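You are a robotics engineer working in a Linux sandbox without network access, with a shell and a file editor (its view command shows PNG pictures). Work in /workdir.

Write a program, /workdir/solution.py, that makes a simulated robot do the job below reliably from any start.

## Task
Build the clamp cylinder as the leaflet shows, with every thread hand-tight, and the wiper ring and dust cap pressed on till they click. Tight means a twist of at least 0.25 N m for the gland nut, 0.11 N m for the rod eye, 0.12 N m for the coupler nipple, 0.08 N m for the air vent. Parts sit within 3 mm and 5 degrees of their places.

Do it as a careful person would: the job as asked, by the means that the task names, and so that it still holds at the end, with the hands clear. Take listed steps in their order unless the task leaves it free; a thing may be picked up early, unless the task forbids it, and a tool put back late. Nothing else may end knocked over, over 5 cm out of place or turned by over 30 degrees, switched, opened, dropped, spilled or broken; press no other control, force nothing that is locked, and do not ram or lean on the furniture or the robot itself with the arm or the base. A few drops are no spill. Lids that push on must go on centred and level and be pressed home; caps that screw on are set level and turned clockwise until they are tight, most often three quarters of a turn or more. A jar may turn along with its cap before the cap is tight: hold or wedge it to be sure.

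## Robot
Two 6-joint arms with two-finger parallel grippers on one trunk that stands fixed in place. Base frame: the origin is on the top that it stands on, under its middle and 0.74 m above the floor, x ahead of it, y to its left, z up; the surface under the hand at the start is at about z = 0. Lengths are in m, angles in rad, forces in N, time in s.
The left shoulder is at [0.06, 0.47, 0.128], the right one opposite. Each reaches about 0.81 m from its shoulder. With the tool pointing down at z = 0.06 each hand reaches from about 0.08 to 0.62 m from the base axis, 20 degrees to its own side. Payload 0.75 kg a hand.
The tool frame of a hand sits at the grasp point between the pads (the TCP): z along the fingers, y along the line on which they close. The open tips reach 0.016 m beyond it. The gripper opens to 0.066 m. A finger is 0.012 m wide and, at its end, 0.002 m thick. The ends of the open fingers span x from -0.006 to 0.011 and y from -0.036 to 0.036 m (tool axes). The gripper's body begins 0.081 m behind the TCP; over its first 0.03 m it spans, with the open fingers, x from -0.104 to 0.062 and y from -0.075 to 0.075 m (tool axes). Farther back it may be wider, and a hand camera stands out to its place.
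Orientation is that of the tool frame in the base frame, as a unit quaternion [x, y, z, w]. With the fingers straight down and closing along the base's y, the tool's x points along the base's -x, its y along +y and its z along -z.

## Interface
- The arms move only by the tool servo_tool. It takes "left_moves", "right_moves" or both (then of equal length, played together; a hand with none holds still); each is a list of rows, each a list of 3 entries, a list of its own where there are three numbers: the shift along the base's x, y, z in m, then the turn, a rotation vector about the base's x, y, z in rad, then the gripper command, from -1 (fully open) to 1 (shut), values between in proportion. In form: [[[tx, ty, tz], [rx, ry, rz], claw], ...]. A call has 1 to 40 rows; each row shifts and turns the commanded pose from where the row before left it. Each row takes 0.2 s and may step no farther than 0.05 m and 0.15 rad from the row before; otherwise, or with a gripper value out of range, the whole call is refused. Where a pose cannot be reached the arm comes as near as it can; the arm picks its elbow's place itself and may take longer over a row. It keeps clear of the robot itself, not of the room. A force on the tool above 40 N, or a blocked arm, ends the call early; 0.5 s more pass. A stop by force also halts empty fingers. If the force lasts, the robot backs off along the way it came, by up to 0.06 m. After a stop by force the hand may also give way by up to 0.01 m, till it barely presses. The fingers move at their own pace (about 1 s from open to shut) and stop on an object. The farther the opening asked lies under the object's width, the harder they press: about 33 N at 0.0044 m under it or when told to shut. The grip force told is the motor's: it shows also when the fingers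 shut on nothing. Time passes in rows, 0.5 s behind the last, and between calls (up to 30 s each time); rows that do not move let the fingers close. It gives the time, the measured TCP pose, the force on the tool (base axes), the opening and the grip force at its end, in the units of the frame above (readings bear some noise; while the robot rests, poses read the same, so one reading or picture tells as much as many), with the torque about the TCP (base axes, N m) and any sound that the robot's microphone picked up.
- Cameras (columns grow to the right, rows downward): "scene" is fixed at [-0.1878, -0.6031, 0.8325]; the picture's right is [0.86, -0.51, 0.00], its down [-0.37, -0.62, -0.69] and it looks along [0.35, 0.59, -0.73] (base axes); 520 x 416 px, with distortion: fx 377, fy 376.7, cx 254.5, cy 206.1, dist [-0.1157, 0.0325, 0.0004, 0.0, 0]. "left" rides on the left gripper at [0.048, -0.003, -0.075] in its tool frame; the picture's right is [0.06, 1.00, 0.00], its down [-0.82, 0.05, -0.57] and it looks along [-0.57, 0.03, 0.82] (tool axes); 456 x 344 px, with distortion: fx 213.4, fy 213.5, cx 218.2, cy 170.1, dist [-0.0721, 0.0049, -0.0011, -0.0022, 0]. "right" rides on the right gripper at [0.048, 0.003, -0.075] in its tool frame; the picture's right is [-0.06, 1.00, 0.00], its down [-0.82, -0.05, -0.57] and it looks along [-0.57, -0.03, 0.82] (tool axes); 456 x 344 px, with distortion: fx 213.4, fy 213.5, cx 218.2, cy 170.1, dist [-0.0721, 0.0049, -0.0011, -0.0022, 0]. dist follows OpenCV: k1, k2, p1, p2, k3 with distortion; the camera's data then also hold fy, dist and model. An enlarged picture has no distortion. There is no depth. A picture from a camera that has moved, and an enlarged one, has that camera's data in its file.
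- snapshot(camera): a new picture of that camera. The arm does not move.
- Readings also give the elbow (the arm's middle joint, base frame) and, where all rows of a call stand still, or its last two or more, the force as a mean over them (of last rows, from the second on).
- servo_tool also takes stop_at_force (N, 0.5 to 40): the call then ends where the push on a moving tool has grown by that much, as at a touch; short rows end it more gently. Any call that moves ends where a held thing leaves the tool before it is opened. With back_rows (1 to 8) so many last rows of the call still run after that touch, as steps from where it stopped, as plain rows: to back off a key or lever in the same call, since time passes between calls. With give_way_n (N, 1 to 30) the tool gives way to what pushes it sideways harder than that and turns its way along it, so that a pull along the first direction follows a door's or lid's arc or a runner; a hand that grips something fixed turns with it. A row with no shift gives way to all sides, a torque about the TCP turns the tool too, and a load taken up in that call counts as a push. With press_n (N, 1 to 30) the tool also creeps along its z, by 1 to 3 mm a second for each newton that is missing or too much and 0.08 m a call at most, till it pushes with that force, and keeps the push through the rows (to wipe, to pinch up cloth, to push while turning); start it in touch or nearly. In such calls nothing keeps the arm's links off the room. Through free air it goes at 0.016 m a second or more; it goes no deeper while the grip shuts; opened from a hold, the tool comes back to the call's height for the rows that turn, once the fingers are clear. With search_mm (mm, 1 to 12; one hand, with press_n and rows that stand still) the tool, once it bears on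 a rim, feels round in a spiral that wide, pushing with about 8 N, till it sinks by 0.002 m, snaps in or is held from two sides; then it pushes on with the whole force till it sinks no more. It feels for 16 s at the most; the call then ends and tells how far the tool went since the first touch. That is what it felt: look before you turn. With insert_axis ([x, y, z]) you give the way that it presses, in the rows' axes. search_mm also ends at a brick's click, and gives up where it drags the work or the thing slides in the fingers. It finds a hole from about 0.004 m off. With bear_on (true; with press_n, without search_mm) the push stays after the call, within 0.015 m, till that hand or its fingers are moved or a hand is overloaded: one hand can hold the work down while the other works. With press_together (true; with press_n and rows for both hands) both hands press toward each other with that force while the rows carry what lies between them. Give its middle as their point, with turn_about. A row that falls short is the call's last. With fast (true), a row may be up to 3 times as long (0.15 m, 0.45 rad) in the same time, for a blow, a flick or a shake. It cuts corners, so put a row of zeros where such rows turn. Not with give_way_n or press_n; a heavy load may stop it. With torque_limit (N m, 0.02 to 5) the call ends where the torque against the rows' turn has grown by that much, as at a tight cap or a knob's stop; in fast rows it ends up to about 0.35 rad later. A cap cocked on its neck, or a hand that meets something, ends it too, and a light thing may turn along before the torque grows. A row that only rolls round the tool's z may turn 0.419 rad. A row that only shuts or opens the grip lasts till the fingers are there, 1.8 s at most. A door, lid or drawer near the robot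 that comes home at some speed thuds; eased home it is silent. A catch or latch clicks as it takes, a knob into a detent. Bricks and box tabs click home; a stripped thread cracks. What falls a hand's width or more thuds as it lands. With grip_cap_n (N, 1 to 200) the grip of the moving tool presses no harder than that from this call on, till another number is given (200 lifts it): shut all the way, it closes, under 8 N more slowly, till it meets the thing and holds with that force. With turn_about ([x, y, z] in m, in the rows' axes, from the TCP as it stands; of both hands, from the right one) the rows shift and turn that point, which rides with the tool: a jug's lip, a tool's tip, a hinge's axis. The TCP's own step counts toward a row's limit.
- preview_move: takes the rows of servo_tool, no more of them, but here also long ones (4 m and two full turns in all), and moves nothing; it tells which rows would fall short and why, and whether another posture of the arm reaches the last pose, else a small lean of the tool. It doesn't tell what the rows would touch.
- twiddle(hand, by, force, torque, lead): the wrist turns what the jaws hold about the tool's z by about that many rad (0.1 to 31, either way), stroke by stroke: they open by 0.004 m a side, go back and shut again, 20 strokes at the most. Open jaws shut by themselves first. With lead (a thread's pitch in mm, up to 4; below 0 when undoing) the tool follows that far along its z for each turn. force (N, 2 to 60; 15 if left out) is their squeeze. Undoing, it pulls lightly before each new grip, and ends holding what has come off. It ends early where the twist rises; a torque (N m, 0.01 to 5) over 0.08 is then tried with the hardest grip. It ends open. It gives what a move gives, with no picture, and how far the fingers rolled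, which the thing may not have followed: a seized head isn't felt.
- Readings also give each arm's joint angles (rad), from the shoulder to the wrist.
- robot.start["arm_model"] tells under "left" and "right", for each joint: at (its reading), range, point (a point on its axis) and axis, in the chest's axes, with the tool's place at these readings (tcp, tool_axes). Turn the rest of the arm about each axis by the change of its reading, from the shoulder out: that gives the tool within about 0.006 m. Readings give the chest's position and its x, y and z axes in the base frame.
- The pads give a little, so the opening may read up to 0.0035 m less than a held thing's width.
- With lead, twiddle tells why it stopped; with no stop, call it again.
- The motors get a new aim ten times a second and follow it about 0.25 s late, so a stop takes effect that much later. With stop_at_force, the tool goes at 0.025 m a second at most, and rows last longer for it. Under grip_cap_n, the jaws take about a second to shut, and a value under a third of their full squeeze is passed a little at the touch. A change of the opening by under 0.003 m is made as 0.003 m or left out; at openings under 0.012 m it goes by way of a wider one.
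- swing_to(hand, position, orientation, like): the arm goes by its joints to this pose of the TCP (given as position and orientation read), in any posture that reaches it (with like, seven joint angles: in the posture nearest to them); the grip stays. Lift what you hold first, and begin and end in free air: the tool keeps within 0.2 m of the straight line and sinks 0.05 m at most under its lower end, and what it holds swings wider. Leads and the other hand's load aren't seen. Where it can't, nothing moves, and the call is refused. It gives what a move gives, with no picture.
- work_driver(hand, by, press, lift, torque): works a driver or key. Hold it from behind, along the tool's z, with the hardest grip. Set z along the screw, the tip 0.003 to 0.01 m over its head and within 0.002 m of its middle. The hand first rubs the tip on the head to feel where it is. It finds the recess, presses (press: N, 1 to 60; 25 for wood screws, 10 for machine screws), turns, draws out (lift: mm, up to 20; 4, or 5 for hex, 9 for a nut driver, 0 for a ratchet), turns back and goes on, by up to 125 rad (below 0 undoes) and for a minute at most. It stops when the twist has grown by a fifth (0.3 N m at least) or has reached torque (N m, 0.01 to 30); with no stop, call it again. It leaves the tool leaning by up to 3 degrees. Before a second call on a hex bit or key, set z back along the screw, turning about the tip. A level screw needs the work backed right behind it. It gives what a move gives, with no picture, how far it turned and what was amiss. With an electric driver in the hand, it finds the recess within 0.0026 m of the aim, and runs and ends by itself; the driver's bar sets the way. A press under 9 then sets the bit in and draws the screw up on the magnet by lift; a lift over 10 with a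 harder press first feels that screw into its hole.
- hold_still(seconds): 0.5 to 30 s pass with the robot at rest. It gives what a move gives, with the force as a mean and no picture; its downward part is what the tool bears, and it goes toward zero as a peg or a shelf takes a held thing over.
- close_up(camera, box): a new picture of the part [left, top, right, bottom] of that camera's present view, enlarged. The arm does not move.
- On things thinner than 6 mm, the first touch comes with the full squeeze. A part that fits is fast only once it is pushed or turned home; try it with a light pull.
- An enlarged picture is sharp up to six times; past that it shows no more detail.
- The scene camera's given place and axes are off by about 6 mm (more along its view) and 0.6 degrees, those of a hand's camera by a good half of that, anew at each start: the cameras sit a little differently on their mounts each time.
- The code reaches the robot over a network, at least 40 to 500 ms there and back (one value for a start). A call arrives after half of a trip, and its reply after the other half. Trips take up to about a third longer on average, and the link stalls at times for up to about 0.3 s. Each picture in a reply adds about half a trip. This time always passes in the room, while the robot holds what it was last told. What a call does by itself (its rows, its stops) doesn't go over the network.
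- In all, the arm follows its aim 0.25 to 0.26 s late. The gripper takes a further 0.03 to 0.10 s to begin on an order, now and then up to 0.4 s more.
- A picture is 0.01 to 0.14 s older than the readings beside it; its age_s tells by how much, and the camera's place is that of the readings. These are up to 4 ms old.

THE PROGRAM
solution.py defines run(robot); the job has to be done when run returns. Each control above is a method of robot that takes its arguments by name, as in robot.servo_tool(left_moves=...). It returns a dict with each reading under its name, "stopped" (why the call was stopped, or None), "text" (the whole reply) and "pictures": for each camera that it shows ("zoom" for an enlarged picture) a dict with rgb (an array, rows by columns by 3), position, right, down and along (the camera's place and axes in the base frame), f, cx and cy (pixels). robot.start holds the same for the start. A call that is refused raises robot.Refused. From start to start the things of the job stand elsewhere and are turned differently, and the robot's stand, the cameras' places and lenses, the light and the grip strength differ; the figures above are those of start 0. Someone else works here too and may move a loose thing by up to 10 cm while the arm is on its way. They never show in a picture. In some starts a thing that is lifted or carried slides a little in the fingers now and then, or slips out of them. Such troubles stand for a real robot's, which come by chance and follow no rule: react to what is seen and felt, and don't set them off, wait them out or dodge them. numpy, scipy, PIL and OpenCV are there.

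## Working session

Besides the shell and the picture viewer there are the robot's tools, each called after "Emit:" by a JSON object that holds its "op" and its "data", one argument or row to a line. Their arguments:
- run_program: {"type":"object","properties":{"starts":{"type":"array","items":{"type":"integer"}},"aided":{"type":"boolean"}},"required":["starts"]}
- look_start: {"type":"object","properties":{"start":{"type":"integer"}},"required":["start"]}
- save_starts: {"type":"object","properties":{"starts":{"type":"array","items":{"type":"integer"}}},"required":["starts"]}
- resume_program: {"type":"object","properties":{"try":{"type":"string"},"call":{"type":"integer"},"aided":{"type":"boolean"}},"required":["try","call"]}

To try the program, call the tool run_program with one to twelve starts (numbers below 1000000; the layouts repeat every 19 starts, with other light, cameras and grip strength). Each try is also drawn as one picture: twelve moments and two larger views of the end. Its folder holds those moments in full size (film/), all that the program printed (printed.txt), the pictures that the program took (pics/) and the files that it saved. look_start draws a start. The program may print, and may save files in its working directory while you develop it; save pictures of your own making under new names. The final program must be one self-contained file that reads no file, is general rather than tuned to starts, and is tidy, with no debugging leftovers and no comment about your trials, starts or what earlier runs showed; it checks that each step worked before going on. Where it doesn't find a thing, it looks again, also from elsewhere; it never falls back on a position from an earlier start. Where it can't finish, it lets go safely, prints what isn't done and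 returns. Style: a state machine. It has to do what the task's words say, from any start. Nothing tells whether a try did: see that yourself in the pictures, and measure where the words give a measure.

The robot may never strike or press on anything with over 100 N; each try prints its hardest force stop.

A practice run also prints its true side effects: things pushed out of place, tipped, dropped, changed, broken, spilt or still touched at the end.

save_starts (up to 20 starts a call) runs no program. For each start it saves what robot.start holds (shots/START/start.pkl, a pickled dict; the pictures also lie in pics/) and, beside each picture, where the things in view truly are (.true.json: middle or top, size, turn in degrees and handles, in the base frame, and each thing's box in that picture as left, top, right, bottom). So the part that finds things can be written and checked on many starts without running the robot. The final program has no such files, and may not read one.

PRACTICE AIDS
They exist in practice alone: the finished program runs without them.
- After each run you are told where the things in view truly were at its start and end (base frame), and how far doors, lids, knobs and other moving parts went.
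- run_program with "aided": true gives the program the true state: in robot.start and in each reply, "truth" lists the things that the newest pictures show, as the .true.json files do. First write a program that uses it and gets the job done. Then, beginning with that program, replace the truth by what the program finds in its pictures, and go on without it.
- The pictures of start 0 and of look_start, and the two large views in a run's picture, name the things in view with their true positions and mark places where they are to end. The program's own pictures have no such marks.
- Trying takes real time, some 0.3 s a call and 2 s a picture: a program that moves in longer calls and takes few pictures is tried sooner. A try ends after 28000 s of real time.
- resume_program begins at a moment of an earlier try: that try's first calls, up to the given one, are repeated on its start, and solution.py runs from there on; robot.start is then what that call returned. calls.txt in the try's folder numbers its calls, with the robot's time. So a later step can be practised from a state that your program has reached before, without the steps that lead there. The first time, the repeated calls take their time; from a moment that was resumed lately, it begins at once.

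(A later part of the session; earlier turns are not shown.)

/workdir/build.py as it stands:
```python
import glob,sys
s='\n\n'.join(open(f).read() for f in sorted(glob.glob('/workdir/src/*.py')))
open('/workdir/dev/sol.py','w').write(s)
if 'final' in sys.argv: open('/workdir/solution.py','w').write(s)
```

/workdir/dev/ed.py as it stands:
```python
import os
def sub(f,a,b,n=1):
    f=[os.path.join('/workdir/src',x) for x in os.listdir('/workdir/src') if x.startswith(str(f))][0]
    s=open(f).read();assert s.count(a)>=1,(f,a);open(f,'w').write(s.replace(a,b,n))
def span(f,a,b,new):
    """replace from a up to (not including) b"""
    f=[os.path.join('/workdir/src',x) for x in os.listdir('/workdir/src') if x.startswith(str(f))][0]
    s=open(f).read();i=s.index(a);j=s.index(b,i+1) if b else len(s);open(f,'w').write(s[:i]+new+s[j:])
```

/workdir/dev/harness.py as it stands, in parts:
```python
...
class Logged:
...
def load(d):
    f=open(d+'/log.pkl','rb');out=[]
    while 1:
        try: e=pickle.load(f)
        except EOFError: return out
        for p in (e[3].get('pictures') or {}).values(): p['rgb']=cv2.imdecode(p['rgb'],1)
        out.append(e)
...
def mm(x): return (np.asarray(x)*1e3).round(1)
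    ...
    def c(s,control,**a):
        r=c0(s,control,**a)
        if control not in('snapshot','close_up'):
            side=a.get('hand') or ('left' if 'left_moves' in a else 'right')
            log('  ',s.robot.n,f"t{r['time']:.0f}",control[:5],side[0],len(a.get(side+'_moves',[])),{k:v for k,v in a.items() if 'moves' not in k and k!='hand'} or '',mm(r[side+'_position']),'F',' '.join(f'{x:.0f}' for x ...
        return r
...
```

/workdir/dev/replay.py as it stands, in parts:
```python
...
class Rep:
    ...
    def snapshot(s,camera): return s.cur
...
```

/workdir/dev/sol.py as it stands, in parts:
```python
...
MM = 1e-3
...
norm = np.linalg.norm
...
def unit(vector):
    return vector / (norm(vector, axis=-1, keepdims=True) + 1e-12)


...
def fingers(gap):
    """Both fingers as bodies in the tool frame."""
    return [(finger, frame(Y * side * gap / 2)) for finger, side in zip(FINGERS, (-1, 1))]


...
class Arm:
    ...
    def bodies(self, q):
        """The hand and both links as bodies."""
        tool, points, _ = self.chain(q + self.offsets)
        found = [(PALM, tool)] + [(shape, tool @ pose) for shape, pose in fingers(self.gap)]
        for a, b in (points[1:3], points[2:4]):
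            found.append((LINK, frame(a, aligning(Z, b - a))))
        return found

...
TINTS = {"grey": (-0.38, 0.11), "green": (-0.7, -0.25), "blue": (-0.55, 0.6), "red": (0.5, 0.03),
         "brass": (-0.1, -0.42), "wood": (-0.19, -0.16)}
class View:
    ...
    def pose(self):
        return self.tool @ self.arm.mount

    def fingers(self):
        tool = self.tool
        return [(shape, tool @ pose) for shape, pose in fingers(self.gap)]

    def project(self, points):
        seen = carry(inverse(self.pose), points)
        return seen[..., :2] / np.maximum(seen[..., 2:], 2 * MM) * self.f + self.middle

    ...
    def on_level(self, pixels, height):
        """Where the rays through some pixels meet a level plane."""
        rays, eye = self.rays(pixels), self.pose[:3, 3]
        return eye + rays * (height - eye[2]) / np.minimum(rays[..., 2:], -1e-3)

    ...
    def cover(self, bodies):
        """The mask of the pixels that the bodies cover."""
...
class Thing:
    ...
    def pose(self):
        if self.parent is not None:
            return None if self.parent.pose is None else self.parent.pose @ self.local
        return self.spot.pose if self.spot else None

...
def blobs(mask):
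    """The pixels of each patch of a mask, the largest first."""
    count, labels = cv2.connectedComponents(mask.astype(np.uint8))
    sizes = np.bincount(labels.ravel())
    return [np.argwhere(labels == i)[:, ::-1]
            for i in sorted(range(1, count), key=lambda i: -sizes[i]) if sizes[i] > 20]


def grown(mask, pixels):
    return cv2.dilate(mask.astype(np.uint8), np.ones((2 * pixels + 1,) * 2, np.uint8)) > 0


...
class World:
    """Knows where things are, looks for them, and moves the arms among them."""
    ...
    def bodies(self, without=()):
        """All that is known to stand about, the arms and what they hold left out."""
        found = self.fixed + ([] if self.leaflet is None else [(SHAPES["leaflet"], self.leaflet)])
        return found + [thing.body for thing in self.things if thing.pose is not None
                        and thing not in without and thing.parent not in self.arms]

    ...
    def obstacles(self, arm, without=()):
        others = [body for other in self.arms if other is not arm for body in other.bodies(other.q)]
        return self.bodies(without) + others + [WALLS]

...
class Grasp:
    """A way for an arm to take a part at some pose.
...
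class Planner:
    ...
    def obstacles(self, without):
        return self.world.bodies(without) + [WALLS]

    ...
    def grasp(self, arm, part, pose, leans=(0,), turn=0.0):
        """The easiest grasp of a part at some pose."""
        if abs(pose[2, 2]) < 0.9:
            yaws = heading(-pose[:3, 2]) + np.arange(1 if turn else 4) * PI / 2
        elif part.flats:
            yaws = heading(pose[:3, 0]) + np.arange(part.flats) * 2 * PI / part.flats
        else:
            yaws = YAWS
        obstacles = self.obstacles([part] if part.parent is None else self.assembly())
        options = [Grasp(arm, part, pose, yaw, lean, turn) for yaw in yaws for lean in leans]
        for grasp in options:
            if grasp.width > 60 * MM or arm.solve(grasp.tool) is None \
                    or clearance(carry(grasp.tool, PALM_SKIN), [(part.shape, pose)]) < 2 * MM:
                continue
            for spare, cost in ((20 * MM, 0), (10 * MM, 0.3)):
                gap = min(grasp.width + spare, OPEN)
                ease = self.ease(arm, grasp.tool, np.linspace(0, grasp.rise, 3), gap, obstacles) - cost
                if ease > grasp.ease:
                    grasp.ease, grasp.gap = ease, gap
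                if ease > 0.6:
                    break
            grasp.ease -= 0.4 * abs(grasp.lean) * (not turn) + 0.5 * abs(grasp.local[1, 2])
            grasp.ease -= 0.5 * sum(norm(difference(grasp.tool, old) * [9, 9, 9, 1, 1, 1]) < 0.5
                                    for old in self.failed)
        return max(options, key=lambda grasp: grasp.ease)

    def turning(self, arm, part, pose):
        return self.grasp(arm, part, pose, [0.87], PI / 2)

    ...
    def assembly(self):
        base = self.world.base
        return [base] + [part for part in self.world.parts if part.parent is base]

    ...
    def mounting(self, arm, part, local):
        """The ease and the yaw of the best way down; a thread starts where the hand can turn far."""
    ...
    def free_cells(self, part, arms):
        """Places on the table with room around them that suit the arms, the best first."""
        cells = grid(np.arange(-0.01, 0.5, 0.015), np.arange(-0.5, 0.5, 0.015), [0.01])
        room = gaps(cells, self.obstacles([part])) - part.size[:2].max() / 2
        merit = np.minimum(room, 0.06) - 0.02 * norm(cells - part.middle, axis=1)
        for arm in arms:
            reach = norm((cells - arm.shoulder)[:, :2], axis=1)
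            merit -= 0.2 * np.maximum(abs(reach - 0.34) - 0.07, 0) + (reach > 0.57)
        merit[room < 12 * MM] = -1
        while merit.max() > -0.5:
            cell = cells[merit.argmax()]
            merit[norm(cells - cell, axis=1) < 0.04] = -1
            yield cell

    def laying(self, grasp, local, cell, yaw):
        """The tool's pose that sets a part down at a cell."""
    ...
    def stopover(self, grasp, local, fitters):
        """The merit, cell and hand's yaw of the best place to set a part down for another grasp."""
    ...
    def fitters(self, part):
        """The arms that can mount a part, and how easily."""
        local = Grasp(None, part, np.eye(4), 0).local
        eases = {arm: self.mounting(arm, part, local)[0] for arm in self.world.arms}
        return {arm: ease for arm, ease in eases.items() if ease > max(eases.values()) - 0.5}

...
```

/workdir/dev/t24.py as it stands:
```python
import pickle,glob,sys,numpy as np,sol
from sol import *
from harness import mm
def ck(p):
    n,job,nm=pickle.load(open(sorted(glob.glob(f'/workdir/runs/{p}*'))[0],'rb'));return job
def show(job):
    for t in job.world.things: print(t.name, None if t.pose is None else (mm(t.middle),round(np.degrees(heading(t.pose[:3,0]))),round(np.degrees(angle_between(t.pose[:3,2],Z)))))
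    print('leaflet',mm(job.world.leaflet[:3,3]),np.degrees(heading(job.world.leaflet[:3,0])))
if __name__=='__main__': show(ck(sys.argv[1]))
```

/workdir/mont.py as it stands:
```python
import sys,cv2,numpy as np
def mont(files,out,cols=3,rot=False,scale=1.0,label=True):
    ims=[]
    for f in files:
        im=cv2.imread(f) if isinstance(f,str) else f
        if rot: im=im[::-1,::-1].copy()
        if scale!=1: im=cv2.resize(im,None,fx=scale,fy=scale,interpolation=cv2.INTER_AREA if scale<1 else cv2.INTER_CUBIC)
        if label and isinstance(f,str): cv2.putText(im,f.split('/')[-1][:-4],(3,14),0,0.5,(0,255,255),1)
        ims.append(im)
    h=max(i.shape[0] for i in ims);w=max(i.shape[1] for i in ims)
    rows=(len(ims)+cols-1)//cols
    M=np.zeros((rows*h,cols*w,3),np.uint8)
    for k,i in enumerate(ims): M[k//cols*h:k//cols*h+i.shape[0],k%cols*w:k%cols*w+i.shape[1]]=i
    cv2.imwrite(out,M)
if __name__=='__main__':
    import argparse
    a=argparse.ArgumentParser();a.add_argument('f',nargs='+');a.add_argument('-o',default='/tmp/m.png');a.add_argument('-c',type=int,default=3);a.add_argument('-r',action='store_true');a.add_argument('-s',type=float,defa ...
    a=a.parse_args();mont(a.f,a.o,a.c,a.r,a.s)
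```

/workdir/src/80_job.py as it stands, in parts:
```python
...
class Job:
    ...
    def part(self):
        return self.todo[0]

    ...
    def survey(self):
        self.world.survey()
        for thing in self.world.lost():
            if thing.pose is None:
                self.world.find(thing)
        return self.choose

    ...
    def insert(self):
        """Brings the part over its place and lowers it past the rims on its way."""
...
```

```bash
cd /workdir; sed -n '/== insert dust cap/,$p' runs/043_start3/dbg.txt | grep -v "settled\|zoom" | cut -c1-190 | awk 'NR<32 || /press_n.: 30/ || /snap/' | head -60; grep -a -B6 -A3 "passed its limit" runs/043_start4/dbg.txt | cut -c1-220 | head -14
```

```text
== insert dust cap call 430 t811 [213.1  14.5  30.1] tilt 0.9
   431 t815 servo l 14  [130.4 149.9 125. ] F 0 -0 2 Tz -0.01 roll 0.054 gap 21.3 33   
   432 HELD dust cap True e [0.77] n [150] [ 1.3 -0.3 22.7] axis [    7.2     2.9 -1000. ] change [-0.  -0.   0.1  0.6  0.5  0. ]
   434 t818 servo l 4  [129.9 151.4 111.2] F 1 -0 3 Tz 0.0 roll 0.052 gap 21.3 33   
     lower to 88.0 True [-0.2 -0.8 87.2]
   435 t819 servo l 1  [128.6 153.1 110. ] F -1 5 -2 Tz -0.02 roll 0.052 gap 21.3 34   
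   436 t820 servo l 1  [129.2 151.4 110. ] F 1 -0 -2 Tz -0.05 roll 0.059 gap 21.3 33   
   437 t821 servo l 1  [129.1 152.  111.6] F 0 -0 -3 Tz 0.0 roll 0.059 gap 21.3 33   
   438 t822 servo l 3  [128.7 151.5 105.5] F 0 -1 3 Tz 0.01 roll 0.056 gap 21.3 33   
   439 t824 servo l 1  [129.3 152.1 102.3] F -1 4 -1 Tz 0.06 roll 0.044 gap 21.3 33   
     lower to 79.0 True [ 0.5 -0.  78.3]
   440 t825 servo l 3  [129.9 151.6  95.3] F 1 0 3 Tz -0.02 roll 0.045 gap 21.3 33   
   441 t826 servo l 1  [129.  151.4  93.1] F 0 0 2 Tz -0.01 roll 0.056 gap 21.3 33   
     lower to 70.0 True [-0.1  0.2 69. ]
== fasten dust cap call 441 t826 [126.5 155.7  69. ] tilt 0.2
== press dust cap call 441 t826 [126.5 155.7  69. ] tilt 0.2
   442 t828 servo l 6 {'press_n': 10} [129.2 151.   89.7] F 0 2 13 Tz -0.09 roll 0.058 gap 21.3 33   
   443 t830 servo l 6 {'press_n': 15} [129.3 150.9  89.6] F 0 5 19 Tz -0.06 roll 0.058 gap 21.3 33   
   444 t832 servo l 6 {'press_n': 20} [129.4 150.8  88.6] F -0 5 20 Tz -0.05 roll 0.058 gap 21.3 33   
   445 t834 servo l 6 {'press_n': 25} [129.9 148.8  82.9] F -1 5 25 Tz -0.09 roll 0.058 gap 21.3 33   
   446 t836 servo l 6 {'press_n': 30} [129.9 148.8  82.8] F -1 7 32 Tz -0.09 roll 0.058 gap 21.3 33   
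   447 t837 servo l 8 {'stop_at_force': 1} [130.  148.9  83.1] F -0 0 5 Tz 0.01 roll 0.058 gap 21.3 33 stopped in row 2 (left hand): the force on the tool changed by as much as was asked; th
== let_go dust cap call 447 t837 [127.6 152.7  58.9] tilt 1.0
   448 t839 servo l 2  [130.9 149.   83.4] F 1 -0 0 Tz 0.0 roll 0.058 gap 31.4 0   
   449 t841 servo l 6  [130.8 150.1 110.2] F 0 0 -3 Tz -0.04 roll 0.058 gap 31.4 0   
== check dust cap call 449 t841 [126.7 155.8  58.9] tilt 1.0
   451 MOUNTED dust cap True e [0.84] n [175] [74.  -0.4 65.7] axis [   3.1   -1.  1000. ] change [ -0.   -0.4   6.8   9.9 -12.9  -0. ]
== regrip dust cap call 451 t841 [127.1 155.6  65.7] tilt 0.2
   452 t843 servo l 1  [129.7 149.  108.8] F 1 -1 2 Tz -0.07 roll 0.131 gap 31.4 0   
   453 t844 servo l 2  [128.7 150.6  93.9] F -1 -1 2 Tz -0.02 roll 0.141 gap 31.4 0   
   454 t845 servo l 1  [130.  150.2  89.5] F 0 -1 3 Tz -0.03 roll 0.141 gap 31.4 0   
   460 t856 servo l 6 {'press_n': 30} [131.1 146.9  82.6] F -1 9 32 Tz -0.09 roll 0.141 gap 21.3 33   
   461 t858 servo l 6 {'press_n': 30} [131.1 146.9  82.6] F -1 10 32 Tz -0.08 roll 0.141 gap 21.3 33   
   475 t879 servo l 6 {'press_n': 30} [130.6 148.   82.9] F -3 10 33 Tz 0.03 roll 0.131 gap 21.3 33   
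   476 t880 servo l 6 {'press_n': 30} [130.7 148.   83. ] F -1 8 33 Tz 0.0 roll 0.131 gap 21.3 33   
   477 t882 servo l 6 {'press_n': 30} [130.7 148.   82.9] F -2 9 33 Tz -0.01 roll 0.131 gap 21.3 34   
   491 t903 servo l 6 {'press_n': 30} [130.7 147.5  83.1] F -1 10 33 Tz -0.08 roll 0.136 gap 21.3 33   
   492 t905 servo l 6 {'press_n': 30} [130.7 147.5  83.1] F -2 10 32 Tz -0.04 roll 0.136 gap 21.3 33   
   493 t907 servo l 6 {'press_n': 30} [130.7 147.4  83.1] F -1 9 32 Tz -0.05 roll 0.136 gap 21.3 33   
   494 t909 servo l 6 {'press_n': 30} [130.7 147.4  83.1] F -1 10 32 Tz -0.09 roll 0.136 gap 21.3 32   
   509 t931 servo l 6 {'press_n': 30} [131.1 146.8  82.8] F -2 11 33 Tz 0.02 roll 0.136 gap 21.3 33   
   510 t933 servo l 6 {'press_n': 30} [131.1 146.8  82.8] F -2 9 34 Tz 0.04 roll 0.136 gap 21.3 33   
   511 t935 servo l 6 {'press_n': 30} [131.1 146.7  82.8] F -2 10 32 Tz -0.01 roll 0.136 gap 21.3 34   
   512 t937 servo l 6 {'press_n': 30} [131.1 146.7  82.8] F -3 9 32 Tz -0.04 roll 0.136 gap 21.3 33   
   513 t939 servo l 6 {'press_n': 30} [131.1 146.7  82.8] F -1 10 33 Tz 0.02 roll 0.136 gap 21.3 33   
   531 t964 servo l 6 {'press_n': 30} [131.  146.8  83.1] F -2 11 32 Tz -0.02 roll 0.14 gap 21.3 33   
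   532 t966 servo l 6 {'press_n': 30} [131.  146.8  83.1] F -2 11 32 Tz 0.03 roll 0.14 gap 21.3 32   
   533 t968 servo l 6 {'press_n': 30} [131.  146.8  83.1] F -1 10 32 Tz -0.02 roll 0.14 gap 21.3 33   
   534 t970 servo l 6 {'press_n': 30} [131.  146.7  83.1] F -2 10 32 Tz 0.01 roll 0.14 gap 21.3 33   
   535 t972 servo l 6 {'press_n': 30} [131.  146.7  83.1] F -2 12 33 Tz -0.01 roll 0.14 gap 21.3 33   
   536 t974 servo l 6 {'press_n': 30} [131.  146.7  83.1] F -2 12 33 Tz -0.02 roll 0.14 gap 21.3 33   
   551 t996 servo l 6 {'press_n': 30} [130.7 147.8  83. ] F -2 11 33 Tz 0.02 roll 0.129 gap 21.3 33   
   552 t998 servo l 6 {'press_n': 30} [130.7 147.8  83. ] F -2 10 32 Tz 0.01 roll 0.129 gap 21.3 33   
   553 t1000 servo l 6 {'press_n': 30} [130.7 147.8  83. ] F -2 11 33 Tz 0.02 roll 0.129 gap 21.3 32   
   554 t1002 servo l 6 {'press_n': 30} [130.7 147.8  83. ] F -3 10 33 Tz 0.04 roll 0.129 gap 21.3 34   
   555 t1004 servo l 6 {'press_n': 30} [130.7 147.8  83. ] F -2 10 33 Tz 0.05 roll 0.129 gap 21.3 33   
   556 t1006 servo l 6 {'press_n': 30} [130.7 147.7  83. ] F -3 11 32 Tz 0.02 roll 0.129 gap 21.3 33   
   557 t1008 servo l 6 {'press_n': 30} [130.7 147.7  83. ] F -3 11 32 Tz 0.02 roll 0.129 gap 21.3 32   
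   571 t1028 servo l 6 {'press_n': 30} [130.8 146.8  82.9] F -1 10 33 Tz 0.0 roll 0.131 gap 21.3 33   
   572 t1030 servo l 6 {'press_n': 30} [130.8 146.8  82.9] F -1 8 32 Tz -0.03 roll 0.131 gap 21.3 33   
   847 t1281 servo l 1  [ 52.3 198.5 211. ] F -0 -2 2 Tz 0.05 roll 0.34 gap 31.8 0   
     settled True [-0.4 -0.5  5.7  3.4  1.2  5.9] -> [-0.1  0.1 -0.6  4.1  0.8 -0.6] in 1
   848 t1282 servo l 2 {'grip_cap_n': 200} [ 52.1 197.9 209.9] F -0 -1 2 Tz 0.03 roll 0.339 gap 15.8 28   
== fasten rod eye call 848 t1282 [ 51.1 194.2 171.5] tilt 0.3
== screw rod eye call 848 t1282 [ 51.1 194.2 171.5] tilt 0.3
   849 t1292 servo l 40 {'torque_limit': 0.135, 'press_n': 24.0} [ 49.8 199.5 205.6] F -1 11 29 Tz 0.15 roll -2.021 gap 16.0 28   
   850 t1294 servo l 13 {'torque_limit': 0.135, 'press_n': 24.0} [ 50.8 200.6 205.6] F -0 -1 3 Tz -0.1 roll -2.618 gap 16.0 28 stopped in row 12 (left hand): the force on the tool passed its limit at 40 N (the readings a
!! TROUBLE screw stopped in row 12 (left hand): the force on the tool passed its limit at 40 N (the readings are from after the stop); the commanded pose is now the measured one
== recover rod eye call 850 t1294 [ 50.2 193.5 167.3] tilt 1.9
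== let_go rod eye call 850 t1294 [ 50.2 193.5 167.3] tilt 1.9
   851 t1296 servo l 2  [ 50.4 200.3 205.8] F 1 -0 -0 Tz -0.06 roll -2.611 gap 32.0 0   
```

```bash
cd /workdir; sed -n '/== choose coupler nipple/,$p' runs/043_start9/dbg.txt | grep  "plan\|== choose" | cut -c1-190 | head -24
```

```text
== choose coupler nipple call 211 t438 [ 46.1 -63.9  11. ] tilt 90.0
   plan right yaw 1.57 lean 0.3 turn 0.0 ease -0.11 gap 45.4 mounts False cpu 4.2
== choose coupler nipple call 229 t480 [105.9 -35.6  11. ] tilt 90.0
   plan left yaw -3.14 lean 0.3 turn 0.0 ease 0.67 gap 45.4 mounts False cpu 4.2
== choose coupler nipple call 248 t528 [105.6 -35.9  11. ] tilt 90.0
   plan left yaw -3.13 lean 0.3 turn 0.0 ease 0.67 gap 45.4 mounts False cpu 4.2
== choose coupler nipple call 266 t562 [105.3 -35.6  11. ] tilt 90.0
   plan left yaw -3.12 lean 0.3 turn 0.0 ease 0.66 gap 45.4 mounts False cpu 4.5
== choose coupler nipple call 285 t598 [106.4 -35.7  11. ] tilt 90.0
   plan left yaw -3.13 lean 0.3 turn 0.0 ease 0.66 gap 45.4 mounts False cpu 4.5
== choose coupler nipple call 301 t630 [105.4 -35.4  11. ] tilt 90.0
   plan left yaw 3.14 lean 0.3 turn 0.0 ease 0.66 gap 45.4 mounts False cpu 4.4
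== choose coupler nipple call 321 t669 
   plan left yaw -3.13 lean 0.3 turn 0.0 ease 0.66 gap 45.4 mounts False cpu 11.5
== choose coupler nipple call 351 t746 [105.4 -36.3  11. ] tilt 90.0
   plan left yaw -3.14 lean 0.3 turn 0.0 ease 0.67 gap 45.4 mounts False cpu 4.8
== choose coupler nipple call 369 t781 [103.8 -32.   11. ] tilt 90.0
   plan left yaw -3.13 lean 0.3 turn 0.0 ease 0.66 gap 45.4 mounts False cpu 4.8
== choose coupler nipple call 387 t815 [104.2 -33.7  11. ] tilt 90.0
   plan left yaw -3.14 lean 0.3 turn 0.0 ease 0.66 gap 45.4 mounts False cpu 4.6
== choose coupler nipple call 405 t850 [105.1 -34.6  11. ] tilt 90.0
   plan left yaw -3.13 lean 0.3 turn 0.0 ease 0.66 gap 45.4 mounts False cpu 4.8
== choose coupler nipple call 423 t884 [105.5 -34.9  11. ] tilt 90.0
   plan left yaw -3.13 lean 0.3 turn 0.0 ease 0.66 gap 45.4 mounts False cpu 4.4
```

```bash
cd /workdir/dev; cat > t25.py <<'E'
from t24 import *
job=ck('043_start9/ck_0248');show(job);w=job.world;pl=job.planner;part=job.part
import harness
L=harness.load('/workdir/runs/043_start9');w.link.last.update(L[248][3])
fit=pl.fitters(part);print({a.side:e for a,e in fit.items()},{a.side:pl.mounting(a,part,Grasp(None,part,np.eye(4),0).local) for a in w.arms},pl.carries)
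for arm in w.arms:
    for turn in (1,0):
        g=pl.turning(arm,part,part.pose) if turn else pl.grasp(arm,part,part.pose,(-.6,-.3,0,.3))
        s=pl.stopover(g,g.local,fit) if g.ease>-np.inf else None
        print(arm.side,turn,g.ease,g.yaw,g.lean,s)
        if s and s[1] is not None:
            P=pl.laying(g,g.local,s[1],s[2])@g.local;print('   laid',mm(P[:3,3]),P[:3,2].round(2),[pl.turning(a,part,P).ease for a in w.arms])
print(part.pose.round(3))
print([mm(c[:2]) for c in itertools.islice(pl.free_cells(part,set(w.arms)),12)])
for a in w.arms: print([mm(c[:2]) for c in itertools.islice(pl.free_cells(part,{a}),12)])
E
python3 t25.py; sed -n '/== choose coupler nipple call 229/,/call 248/p' ../runs/043_start9/dbg.txt | cut -c1-200
```

```text
cylinder body (array([251.2,   0. ,  56.6]), 137, 0)
fitting holder (array([  99.3, -175.7,   10. ]), -90, 0)
air vent (array([303.5, -48.3,  94.2]), 164, 1)
coupler nipple (array([125.6, -35.7,  11. ]), 90, 90)
dust cap (array([ 265.9, -280.7,   11.3]), -27, 0)
piston rod (array([198.8, 489. ,  79.8]), -77, 0)
stop tube (array([308.9, 167.3,  15. ]), 22, 0)
return spring (array([218.9, 441.4,  26.5]), -5, 0)
guide bush (array([161.7, 137.9,  11. ]), 55, 0)
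rod seal (array([361.8, 125.8,   4. ]), 5, 0)
gland nut (array([ 315.8, -153.5,   19.5]), -10, 0)
wiper ring (array([255.1, 194.9,   6.1]), -19, 0)
rod eye (array([191.7, 527.3,  10.9]), 28, 97)
leaflet [504. 298.   0.] -90.0
{'left': np.float64(0.8728195978039746), 'right': np.float64(0.8927823279690736)} {'left': (np.float64(0.8728195978039746), np.float64(1.5707963267948966)), 'right': (np.float64(0.8927823279690736), np.float64(4.1887902047863905))} 2
left 1 -inf -3.1347685547314423 0.87 None
left 0 0.6654179973242118 -3.1347685547314423 0.3 (np.float64(0.010609591142491492), array([0.065, 0.115, 0.01 ]), np.float64(5.759586531581287))
   laid [ 82.3 105.   11. ] [-0.87  0.5   0.  ] [np.float64(0.6241132037079384), -inf]
right 1 -inf -3.1347685547314423 0.87 None
right 0 0.6508610359553173 -3.1347685547314423 0.3 (np.float64(-0.008833730204317308), array([ 0.2 , -0.11,  0.01]), np.float64(5.759586531581287))
   laid [ 217.3 -120.    11. ] [-0.87  0.5   0.  ] [np.float64(0.6313949046601217), np.float64(0.6345435175292804)]
[[-0.007 -0.     1.     0.106]
 [ 1.    -0.     0.007 -0.036]
 [ 0.     1.     0.     0.011]
 [ 0.     0.     0.     1.   ]]
[array([125., -35.]), array([95., 70.]), array([ 95., -65.]), array([185., -80.]), array([110.,  10.]), array([140.,  70.]), array([50., 85.]), array([170., -35.]), array([ 20., -95.]), array([140., -80.]), array([ 80., -20.]), array([ 50., -65.])]
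[array([ 65., 115.]), array([ 20., 130.]), array([ 65., 160.]), array([ 20., 175.]), array([ 95., 205.]), array([-10., 205.]), array([ 50., 205.]), array([290., 280.]), array([170., 235.]), array([95., 70.]), array([290., 325.]), array([320., 355.])]
[array([ 200., -110.]), array([ 200., -155.]), array([ -10., -125.]), array([ 200., -200.]), array([ -10., -170.]), array([125., -50.]), array([ -10., -215.]), array([ 350., -260.]), array([ 395., -245.]), array([ 350., -305.]), array([ 320., -350.]), array([ 395., -290.])]
== choose coupler nipple call 229 t480 [105.9 -35.6  11. ] tilt 90.0
   plan left yaw -3.14 lean 0.3 turn 0.0 ease 0.67 gap 45.4 mounts False cpu 4.2
== pick coupler nipple call 229 t480 [105.9 -35.6  11. ] tilt 90.0
   230 t493 servo r 31  [ 313.3 -466.2  313.1] F 5 1 2 Tz 0.03 roll 0.028 gap 40.9 0   
   231 t501 servo l 31  [129.3 -39.8  62.7] F 1 -0 3 Tz 0.01 roll -1.944 gap 44.9 0   
   zoom 232 coupler nipple q0.53 e0.51 n306 [123.  -37.5  11.3] [-2.9 -1.9  0.3  0.5 -1.4  1.8]
   233 t504 servo l 5  [124.8 -33.2  30.5] F 0 -0 2 Tz 0.04 roll -1.967 gap 44.9 0   
   234 t505 servo l 2  [124.8 -35.5  22.2] F 0 -1 2 Tz 0.05 roll -1.969 gap 44.9 0   
   235 t506 servo l 1  [124.5 -35.4  18. ] F 1 -2 3 Tz 0.05 roll -1.97 gap 44.9 0   
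     settled True [ 0.5 -0.   5.1 -2.9 -4.1 -1.3] -> [ 0.2 -0.1  0.8 -1.7 -5.1 -0.9] in 1
   236 t508 servo l 2 {'grip_cap_n': 200} [123.2 -34.5  17.4] F 0 -0 3 Tz -0.05 roll -1.976 gap 24.1 33   
   237 t511 servo l 8  [122.3 -31.9  45.4] F 0 -1 -4 Tz -0.05 roll -1.951 gap 24.1 33   
   238 HELD coupler nipple True e [0.55, 0.48, 0.55, 0.04, 0.13, 0.1, 0.34, 0.52] n [257, 254] [-11.5   0.7  17.3] axis [ 950.2    0.2 -311.7] change [-0.4  0.6 -0.2  6.2 16.3  3.7]
== set_down coupler nipple call 238 t511 [102.6 -32.5  39.6] tilt 89.5
   239 t516 servo l 5  [123.1 -36.3  54.2] F -0 -2 2 Tz 0.05 roll -1.953 gap 24.1 33   
   240 HELD coupler nipple True e [0.56, 0.57, 0.55, 0.33, 0.12, 0.12, 0.38] n [265, 258] [-11.5   0.9  17.2] axis [ 949.9   -3.6 -312.5] change [ 0.1  0.1 -0.1  4.3  0.8 -5.4]
   241 t520 servo l 4  [126.5 -34.8  27.6] F 1 -2 2 Tz 0.06 roll -1.986 gap 24.1 33   
   242 t521 servo l 1  [126.  -32.8  20.3] F 0 1 2 Tz -0.04 roll -1.986 gap 24.1 33   
     settled True [ 1.6  0.7 -0.2  8.5  4.3  0.4] -> [ 1.6  0.7 -0.2  8.5  4.3  0.4] in 0
   243 t522 servo l 1  [126.2 -33.5  18.5] F 1 -1 2 Tz 0.02 roll -1.986 gap 24.1 33   
   244 t523 servo l 1  [125.3 -33.7  17.2] F 1 -1 1 Tz 0.01 roll -1.986 gap 24.1 33   
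   245 t524 servo l 1  [125.3 -33.7  17.2] F -0 0 5 Tz 0.03 roll -1.988 gap 24.1 33   
   246 t526 servo l 2  [125.4 -34.9  15.4] F 1 -4 1 Tz -0.03 roll -1.99 gap 40.9 0   
   247 t528 servo l 8  [124.1 -31.2  45.9] F 0 -1 -4 Tz -0.01 roll -1.96 gap 40.9 0   
   zoom 248 coupler nipple q0.54 e0.55 n300 [125.7 -35.7  11.5] [-0.3 -0.7  0.4  0.5 -4.8  3.5]
== choose coupler nipple call 248 t528 [105.6 -35.9  11. ] tilt 90.0
```

```bash
cd /workdir/dev; cat > t25.py <<'E'
from t24 import *
job=ck('043_start9/ck_0238');w=job.world;pl=job.planner;part=job.part
import harness
L=harness.load('/workdir/runs/043_start9');w.link.last.update(L[238][3])
fit=pl.fitters(part);g=job.grasp
s=pl.stopover(g,part.local,fit);print(s)
P=pl.laying(g,part.local,s[1],s[2])@part.local;print('   laid',mm(P[:3,3]),P[:3,:3].round(2),[(pl.turning(a,part,P).ease) for a in w.arms])
print(part.parent, [len(pl.obstacles(x)) for x in([part],pl.assembly())])
E
python3 t25.py; grep -a "zoom" ../runs/043_start9/dbg.txt | awk '$2<100' | grep -a "q0.[4-9]" | cut -c1-70 | head -40
```

```text
(np.float64(0.08849509543455848), array([ 0.125, -0.035,  0.01 ]), np.float64(3.141592653589793))
   laid [105. -35.  11.] [[ 0.   -0.    1.  ]
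 [ 1.   -0.01 -0.  ]
 [ 0.01  1.    0.  ]] [np.float64(0.7181044122326469), np.float64(0.7030515531269391)]
<sol.Arm object at 0x7f9b90c0cec0> [17, 15]
   zoom 7 piston rod q0.52 e0.51 n71 [229.6 513.5  79.2] [ 63.   -3.8 
   zoom 7 rod eye q0.51 e0.36 n41 [222.9 553.1  12.1] 
   zoom 9 wiper ring q0.53 e0.45 n186 [255.8 218.5  13.1] [ -0.9  -0.4
   zoom 10 stop tube q0.43 e0.31 n132 [235.  161.9   7.6] [ -1.1   1.7
   zoom 11 stop tube q0.74 e0.95 n134 [311.2 187.    4.3] [  1.6   2.9
   zoom 12 rod eye q0.51 e0.37 n41 [222.9 553.1  12.1] 
   zoom 14 rod seal q0.83 e0.95 n123 [361.7 140.9 -10.2] [  2.7  -4.3 
   zoom 21 wiper ring q0.42 e0.41 n180 [319.4 175.1   1.3] [-1.5  4.1 
   zoom 23 return spring q0.72 e0.56 n179 [251.4 457.3  29.4] [  1.   
   zoom 24 guide bush q0.69 e0.66 n180 [172.  164.3   9.5] [  1.9   3.
   zoom 27 cylinder body q0.50 e0.32 n563 [258.7   4.9  52. ] 
   zoom 28 gland nut q0.77 e0.80 n332 [ 316.7 -152.6   22.3] [ -4.1  -
   zoom 30 coupler nipple q0.47 e0.32 n192 [ 49.  -67.4  10.8] 
   zoom 31 stop tube q0.60 e0.61 n124 [326.6 171.9  15. ] [ 0.3 -1.8 -
   zoom 31 wiper ring q0.42 e0.34 n168 [329.2 176.3   6. ] [-0.8 -0.7 
   zoom 36 coupler nipple q0.54 e0.46 n194 [ 44.7 -79.   11. ] 
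   zoom 37 dust cap q0.91 e0.85 n78 [ 264.  -291.5   11.5] [ 1.3 -0.8 
   zoom 38 air vent q0.79 e0.67 n88 [ 157.  -318.7    8.4] 
   zoom 39 fitting holder q0.76 e0.77 n261 [  99.3 -175.2   10.3] 
   zoom 70 air vent q0.67 e0.49 n188 [ 162.  -315.7    8.2] [  1.5  -0
   zoom 86 air vent q0.69 e0.51 n191 [ 199.5 -232.2    8.2] [-0.3 -0.4
   zoom 88 air vent q0.81 e0.75 n162 [ 201.1 -233.9    9.3] [ 1.7 -1.7
```

```bash
cd /workdir/dev; python3 - <<'E'
from ed import *
sub(70,"self.obstacles([part] if part.parent is None else self.assembly())","self.obstacles([part])")
E
ls; ls ../runs | tr '\n' ' '; grep -l "inspect" t*.py; du -sh ../runs; df -h /workdir | tail -1; python3 - <<'E'
import harness,glob,collections
for d in sorted(glob.glob('/workdir/runs/0[1-3]*')):
    try: c=collections.Counter(l.split()[-1] for l in open(d+'/calls.txt'))
    except: continue
    if c['snapshot']>=16 and c['servo_tool']<60: print(d[14:],c['snapshot'],c['close_up'],end='; ')
E
python3 ../mont.py $(ls ../runs/043_start9/pics/* | grep png | sed -n '4,12p') -c 5 -s 0.7 -o /tmp/a.png
```

```text
__pycache__
drive.py
ed.py
exp.py
fake.py
fitdata.py
harness.py
kin.py
lab.py
plan_survey.py
replay.py
shapefit.py
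shapes.py
sol.py
summ.py
t1.py
t10.py
t11.py
t12.py
t13.py
t2.py
t20.py
t21.py
t22.py
t23.py
t24.py
t25.py
t26.py
t27.py
t28.py
t3.py
t30.py
t31.py
t4.py
t5.py
t6.py
t7.py
t8.py
t9.py
vis.py
xlib.py
002_start1 003_start1 004_start0 005_start0 006_start0 007_start0 008_start0 008_start2 008_start3 009_start1 011_start0 012_start1 012_start11 012_start12 012_start13 012_start17 012_start5 012_start8 013_start6 014_start2 015_start10 016_start10 017_start10 018_start10 019_start10 020_start10 021_start10 022_start10 023_start10 024_start10 025_start10 026_start10 027_start10 028_start10 029_start10 030_start10 031_start10 032_start10 033_start10 034_start13 034_start18 035_start18 036_start18 037_start18 038_start18 039_start18 040_start18 041_start18 042_start10 042_start11 042_start18 042_start4 043_start10 043_start3 043_start4 043_start9 t21.py
2.3G	../runs
/dev/vda        252G  3.7G   78G   5% /
011_start0 18 0; 012_start1 18 0; 012_start11 18 0; 012_start12 18 0; 012_start13 18 0; 012_start17 18 0; 012_start5 18 0; 012_start8 18 0; 013_start6 18 26; 015_start10 18 27; 016_start10 18 33; 033_start10 18 31; 034_start13 18 34; 034_start18 18 35; 
```

View /tmp/a.png

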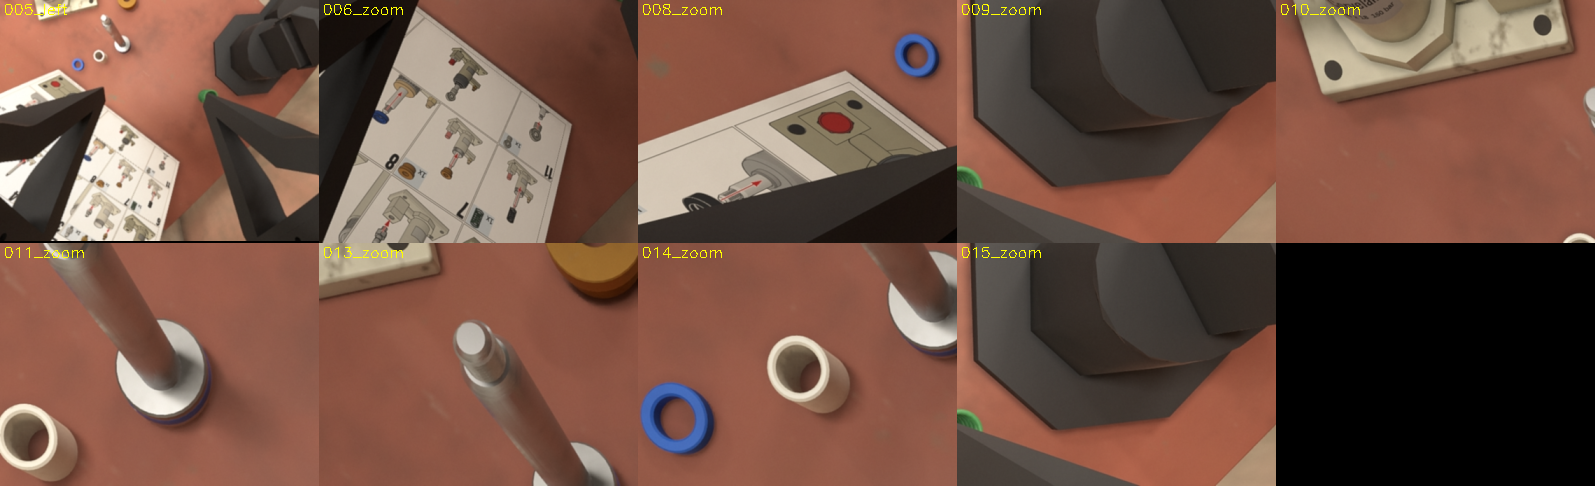

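```bash
cd /workdir; python3 build.py; cat dev/replay.py | head -30; cat > dev/collect.py <<'E'
"""survey with a close-up of every patch"""
from drive import *
def collect(robot):
    i0=sol.World.inspect
    def insp(w,arm):
        view=w.snapshot(arm);s0=w.snapshot;w.snapshot=lambda a:view
        c0=w.close_up;done=[]
        table=cv2.morphologyEx((view.tint("table")>.7).astype(np.uint8),cv2.MORPH_OPEN,np.ones((7,7),np.uint8))
        if table.any():
            todo=cv2.fillConvexPoly(0*table,cv2.convexHull(cv2.findNonZero(table)),1)>0
            todo&=~grown(view.cover(view.fingers()+w.fixed+arm.bodies(view.q)[3:]),5)
            for tint in TINTS:
                for px in blobs(todo&(view.tint(tint)>.5)):
                    mask=np.zeros_like(todo);mask[px[:,1],px[:,0]]=True
                    if table[grown(mask,7)&~grown(mask,3)].mean()<.3 or np.percentile(view.tint(tint)[mask],80)<.9: continue
                    if unit(view.pose[:3,3]-view.on_level(px.mean(0),.02))[2]<.6 or len(px)>9000: continue
                    done.append((px.mean(0),c0(arm,view.on_level(px,.02),20*MM)))
        def cu(arm,points,margin):
            if not done: return view
            u=view.project(points).mean(0);return min(done,key=lambda d:norm(d[0]-u))[1]
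        w.close_up=cu
        try: return i0(w,arm)
        finally: del w.close_up,w.snapshot
    sol.World.inspect=insp
    w=World(Logged(robot));w.survey()
E
cat > solution.py <<'E'
import sys; sys.path.insert(0,'/workdir/dev')
from collect import *
def run(robot):
    collect(robot)
E
```

```text
"""offline: run inspect on logged wide pictures; zooms faked by upsampling"""
from lab import *
class Rep:
    def __init__(s,L): s.start=L[0][3]
    def snapshot(s,camera): return s.cur
    def close_up(s,camera,box):
        p=s.cur['pictures'][camera];v=View(p,s.w.arms[camera=='right']);k=456/(box[2]-box[0]);s.nz+=1
        M=np.array([[k,0,-k*box[0]],[0,k,-k*box[1]]],float)
        return dict(s.cur,pictures={'zoom':dict({k:p[k] for k in('position','right','down','along')},rgb=cv2.warpAffine(v.rgb,M,(456,344),flags=cv2.INTER_CUBIC),f=v.f*k,cx=(v.middle[0]-box[0])*k,cy=(v.middle[1]-box[1])*k)})
for d in sorted(glob.glob('../runs/01[12]_*'))[:int(sys.argv[1])]:
    L=load(d);r=Rep(L);w=r.w=World(r);r.nz=0;V=[];t=time.time()
    for n,name,a,e in L:
        w.link.last.update(e)
        if name=='snapshot': r.cur=e;V.append(w.inspect(w.arms[a['camera']=='right']))
    m=w.locate_leaflet(V);T=views(d)[2]
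    print(d,r.nz,len(w.sightings),round(time.time()-t),'leaflet',round(m,2),(difference(w.leaflet,T['leaflet'])[[0,1,5]]*1e3).round())
    print('  ',' '.join(f"{n.split()[-1][:4]}{'-' if t.pose is None else np.round((t.middle-carry(T[n],t.centre))[:2]*1e3)}" for n,t in w.things.items()))
```

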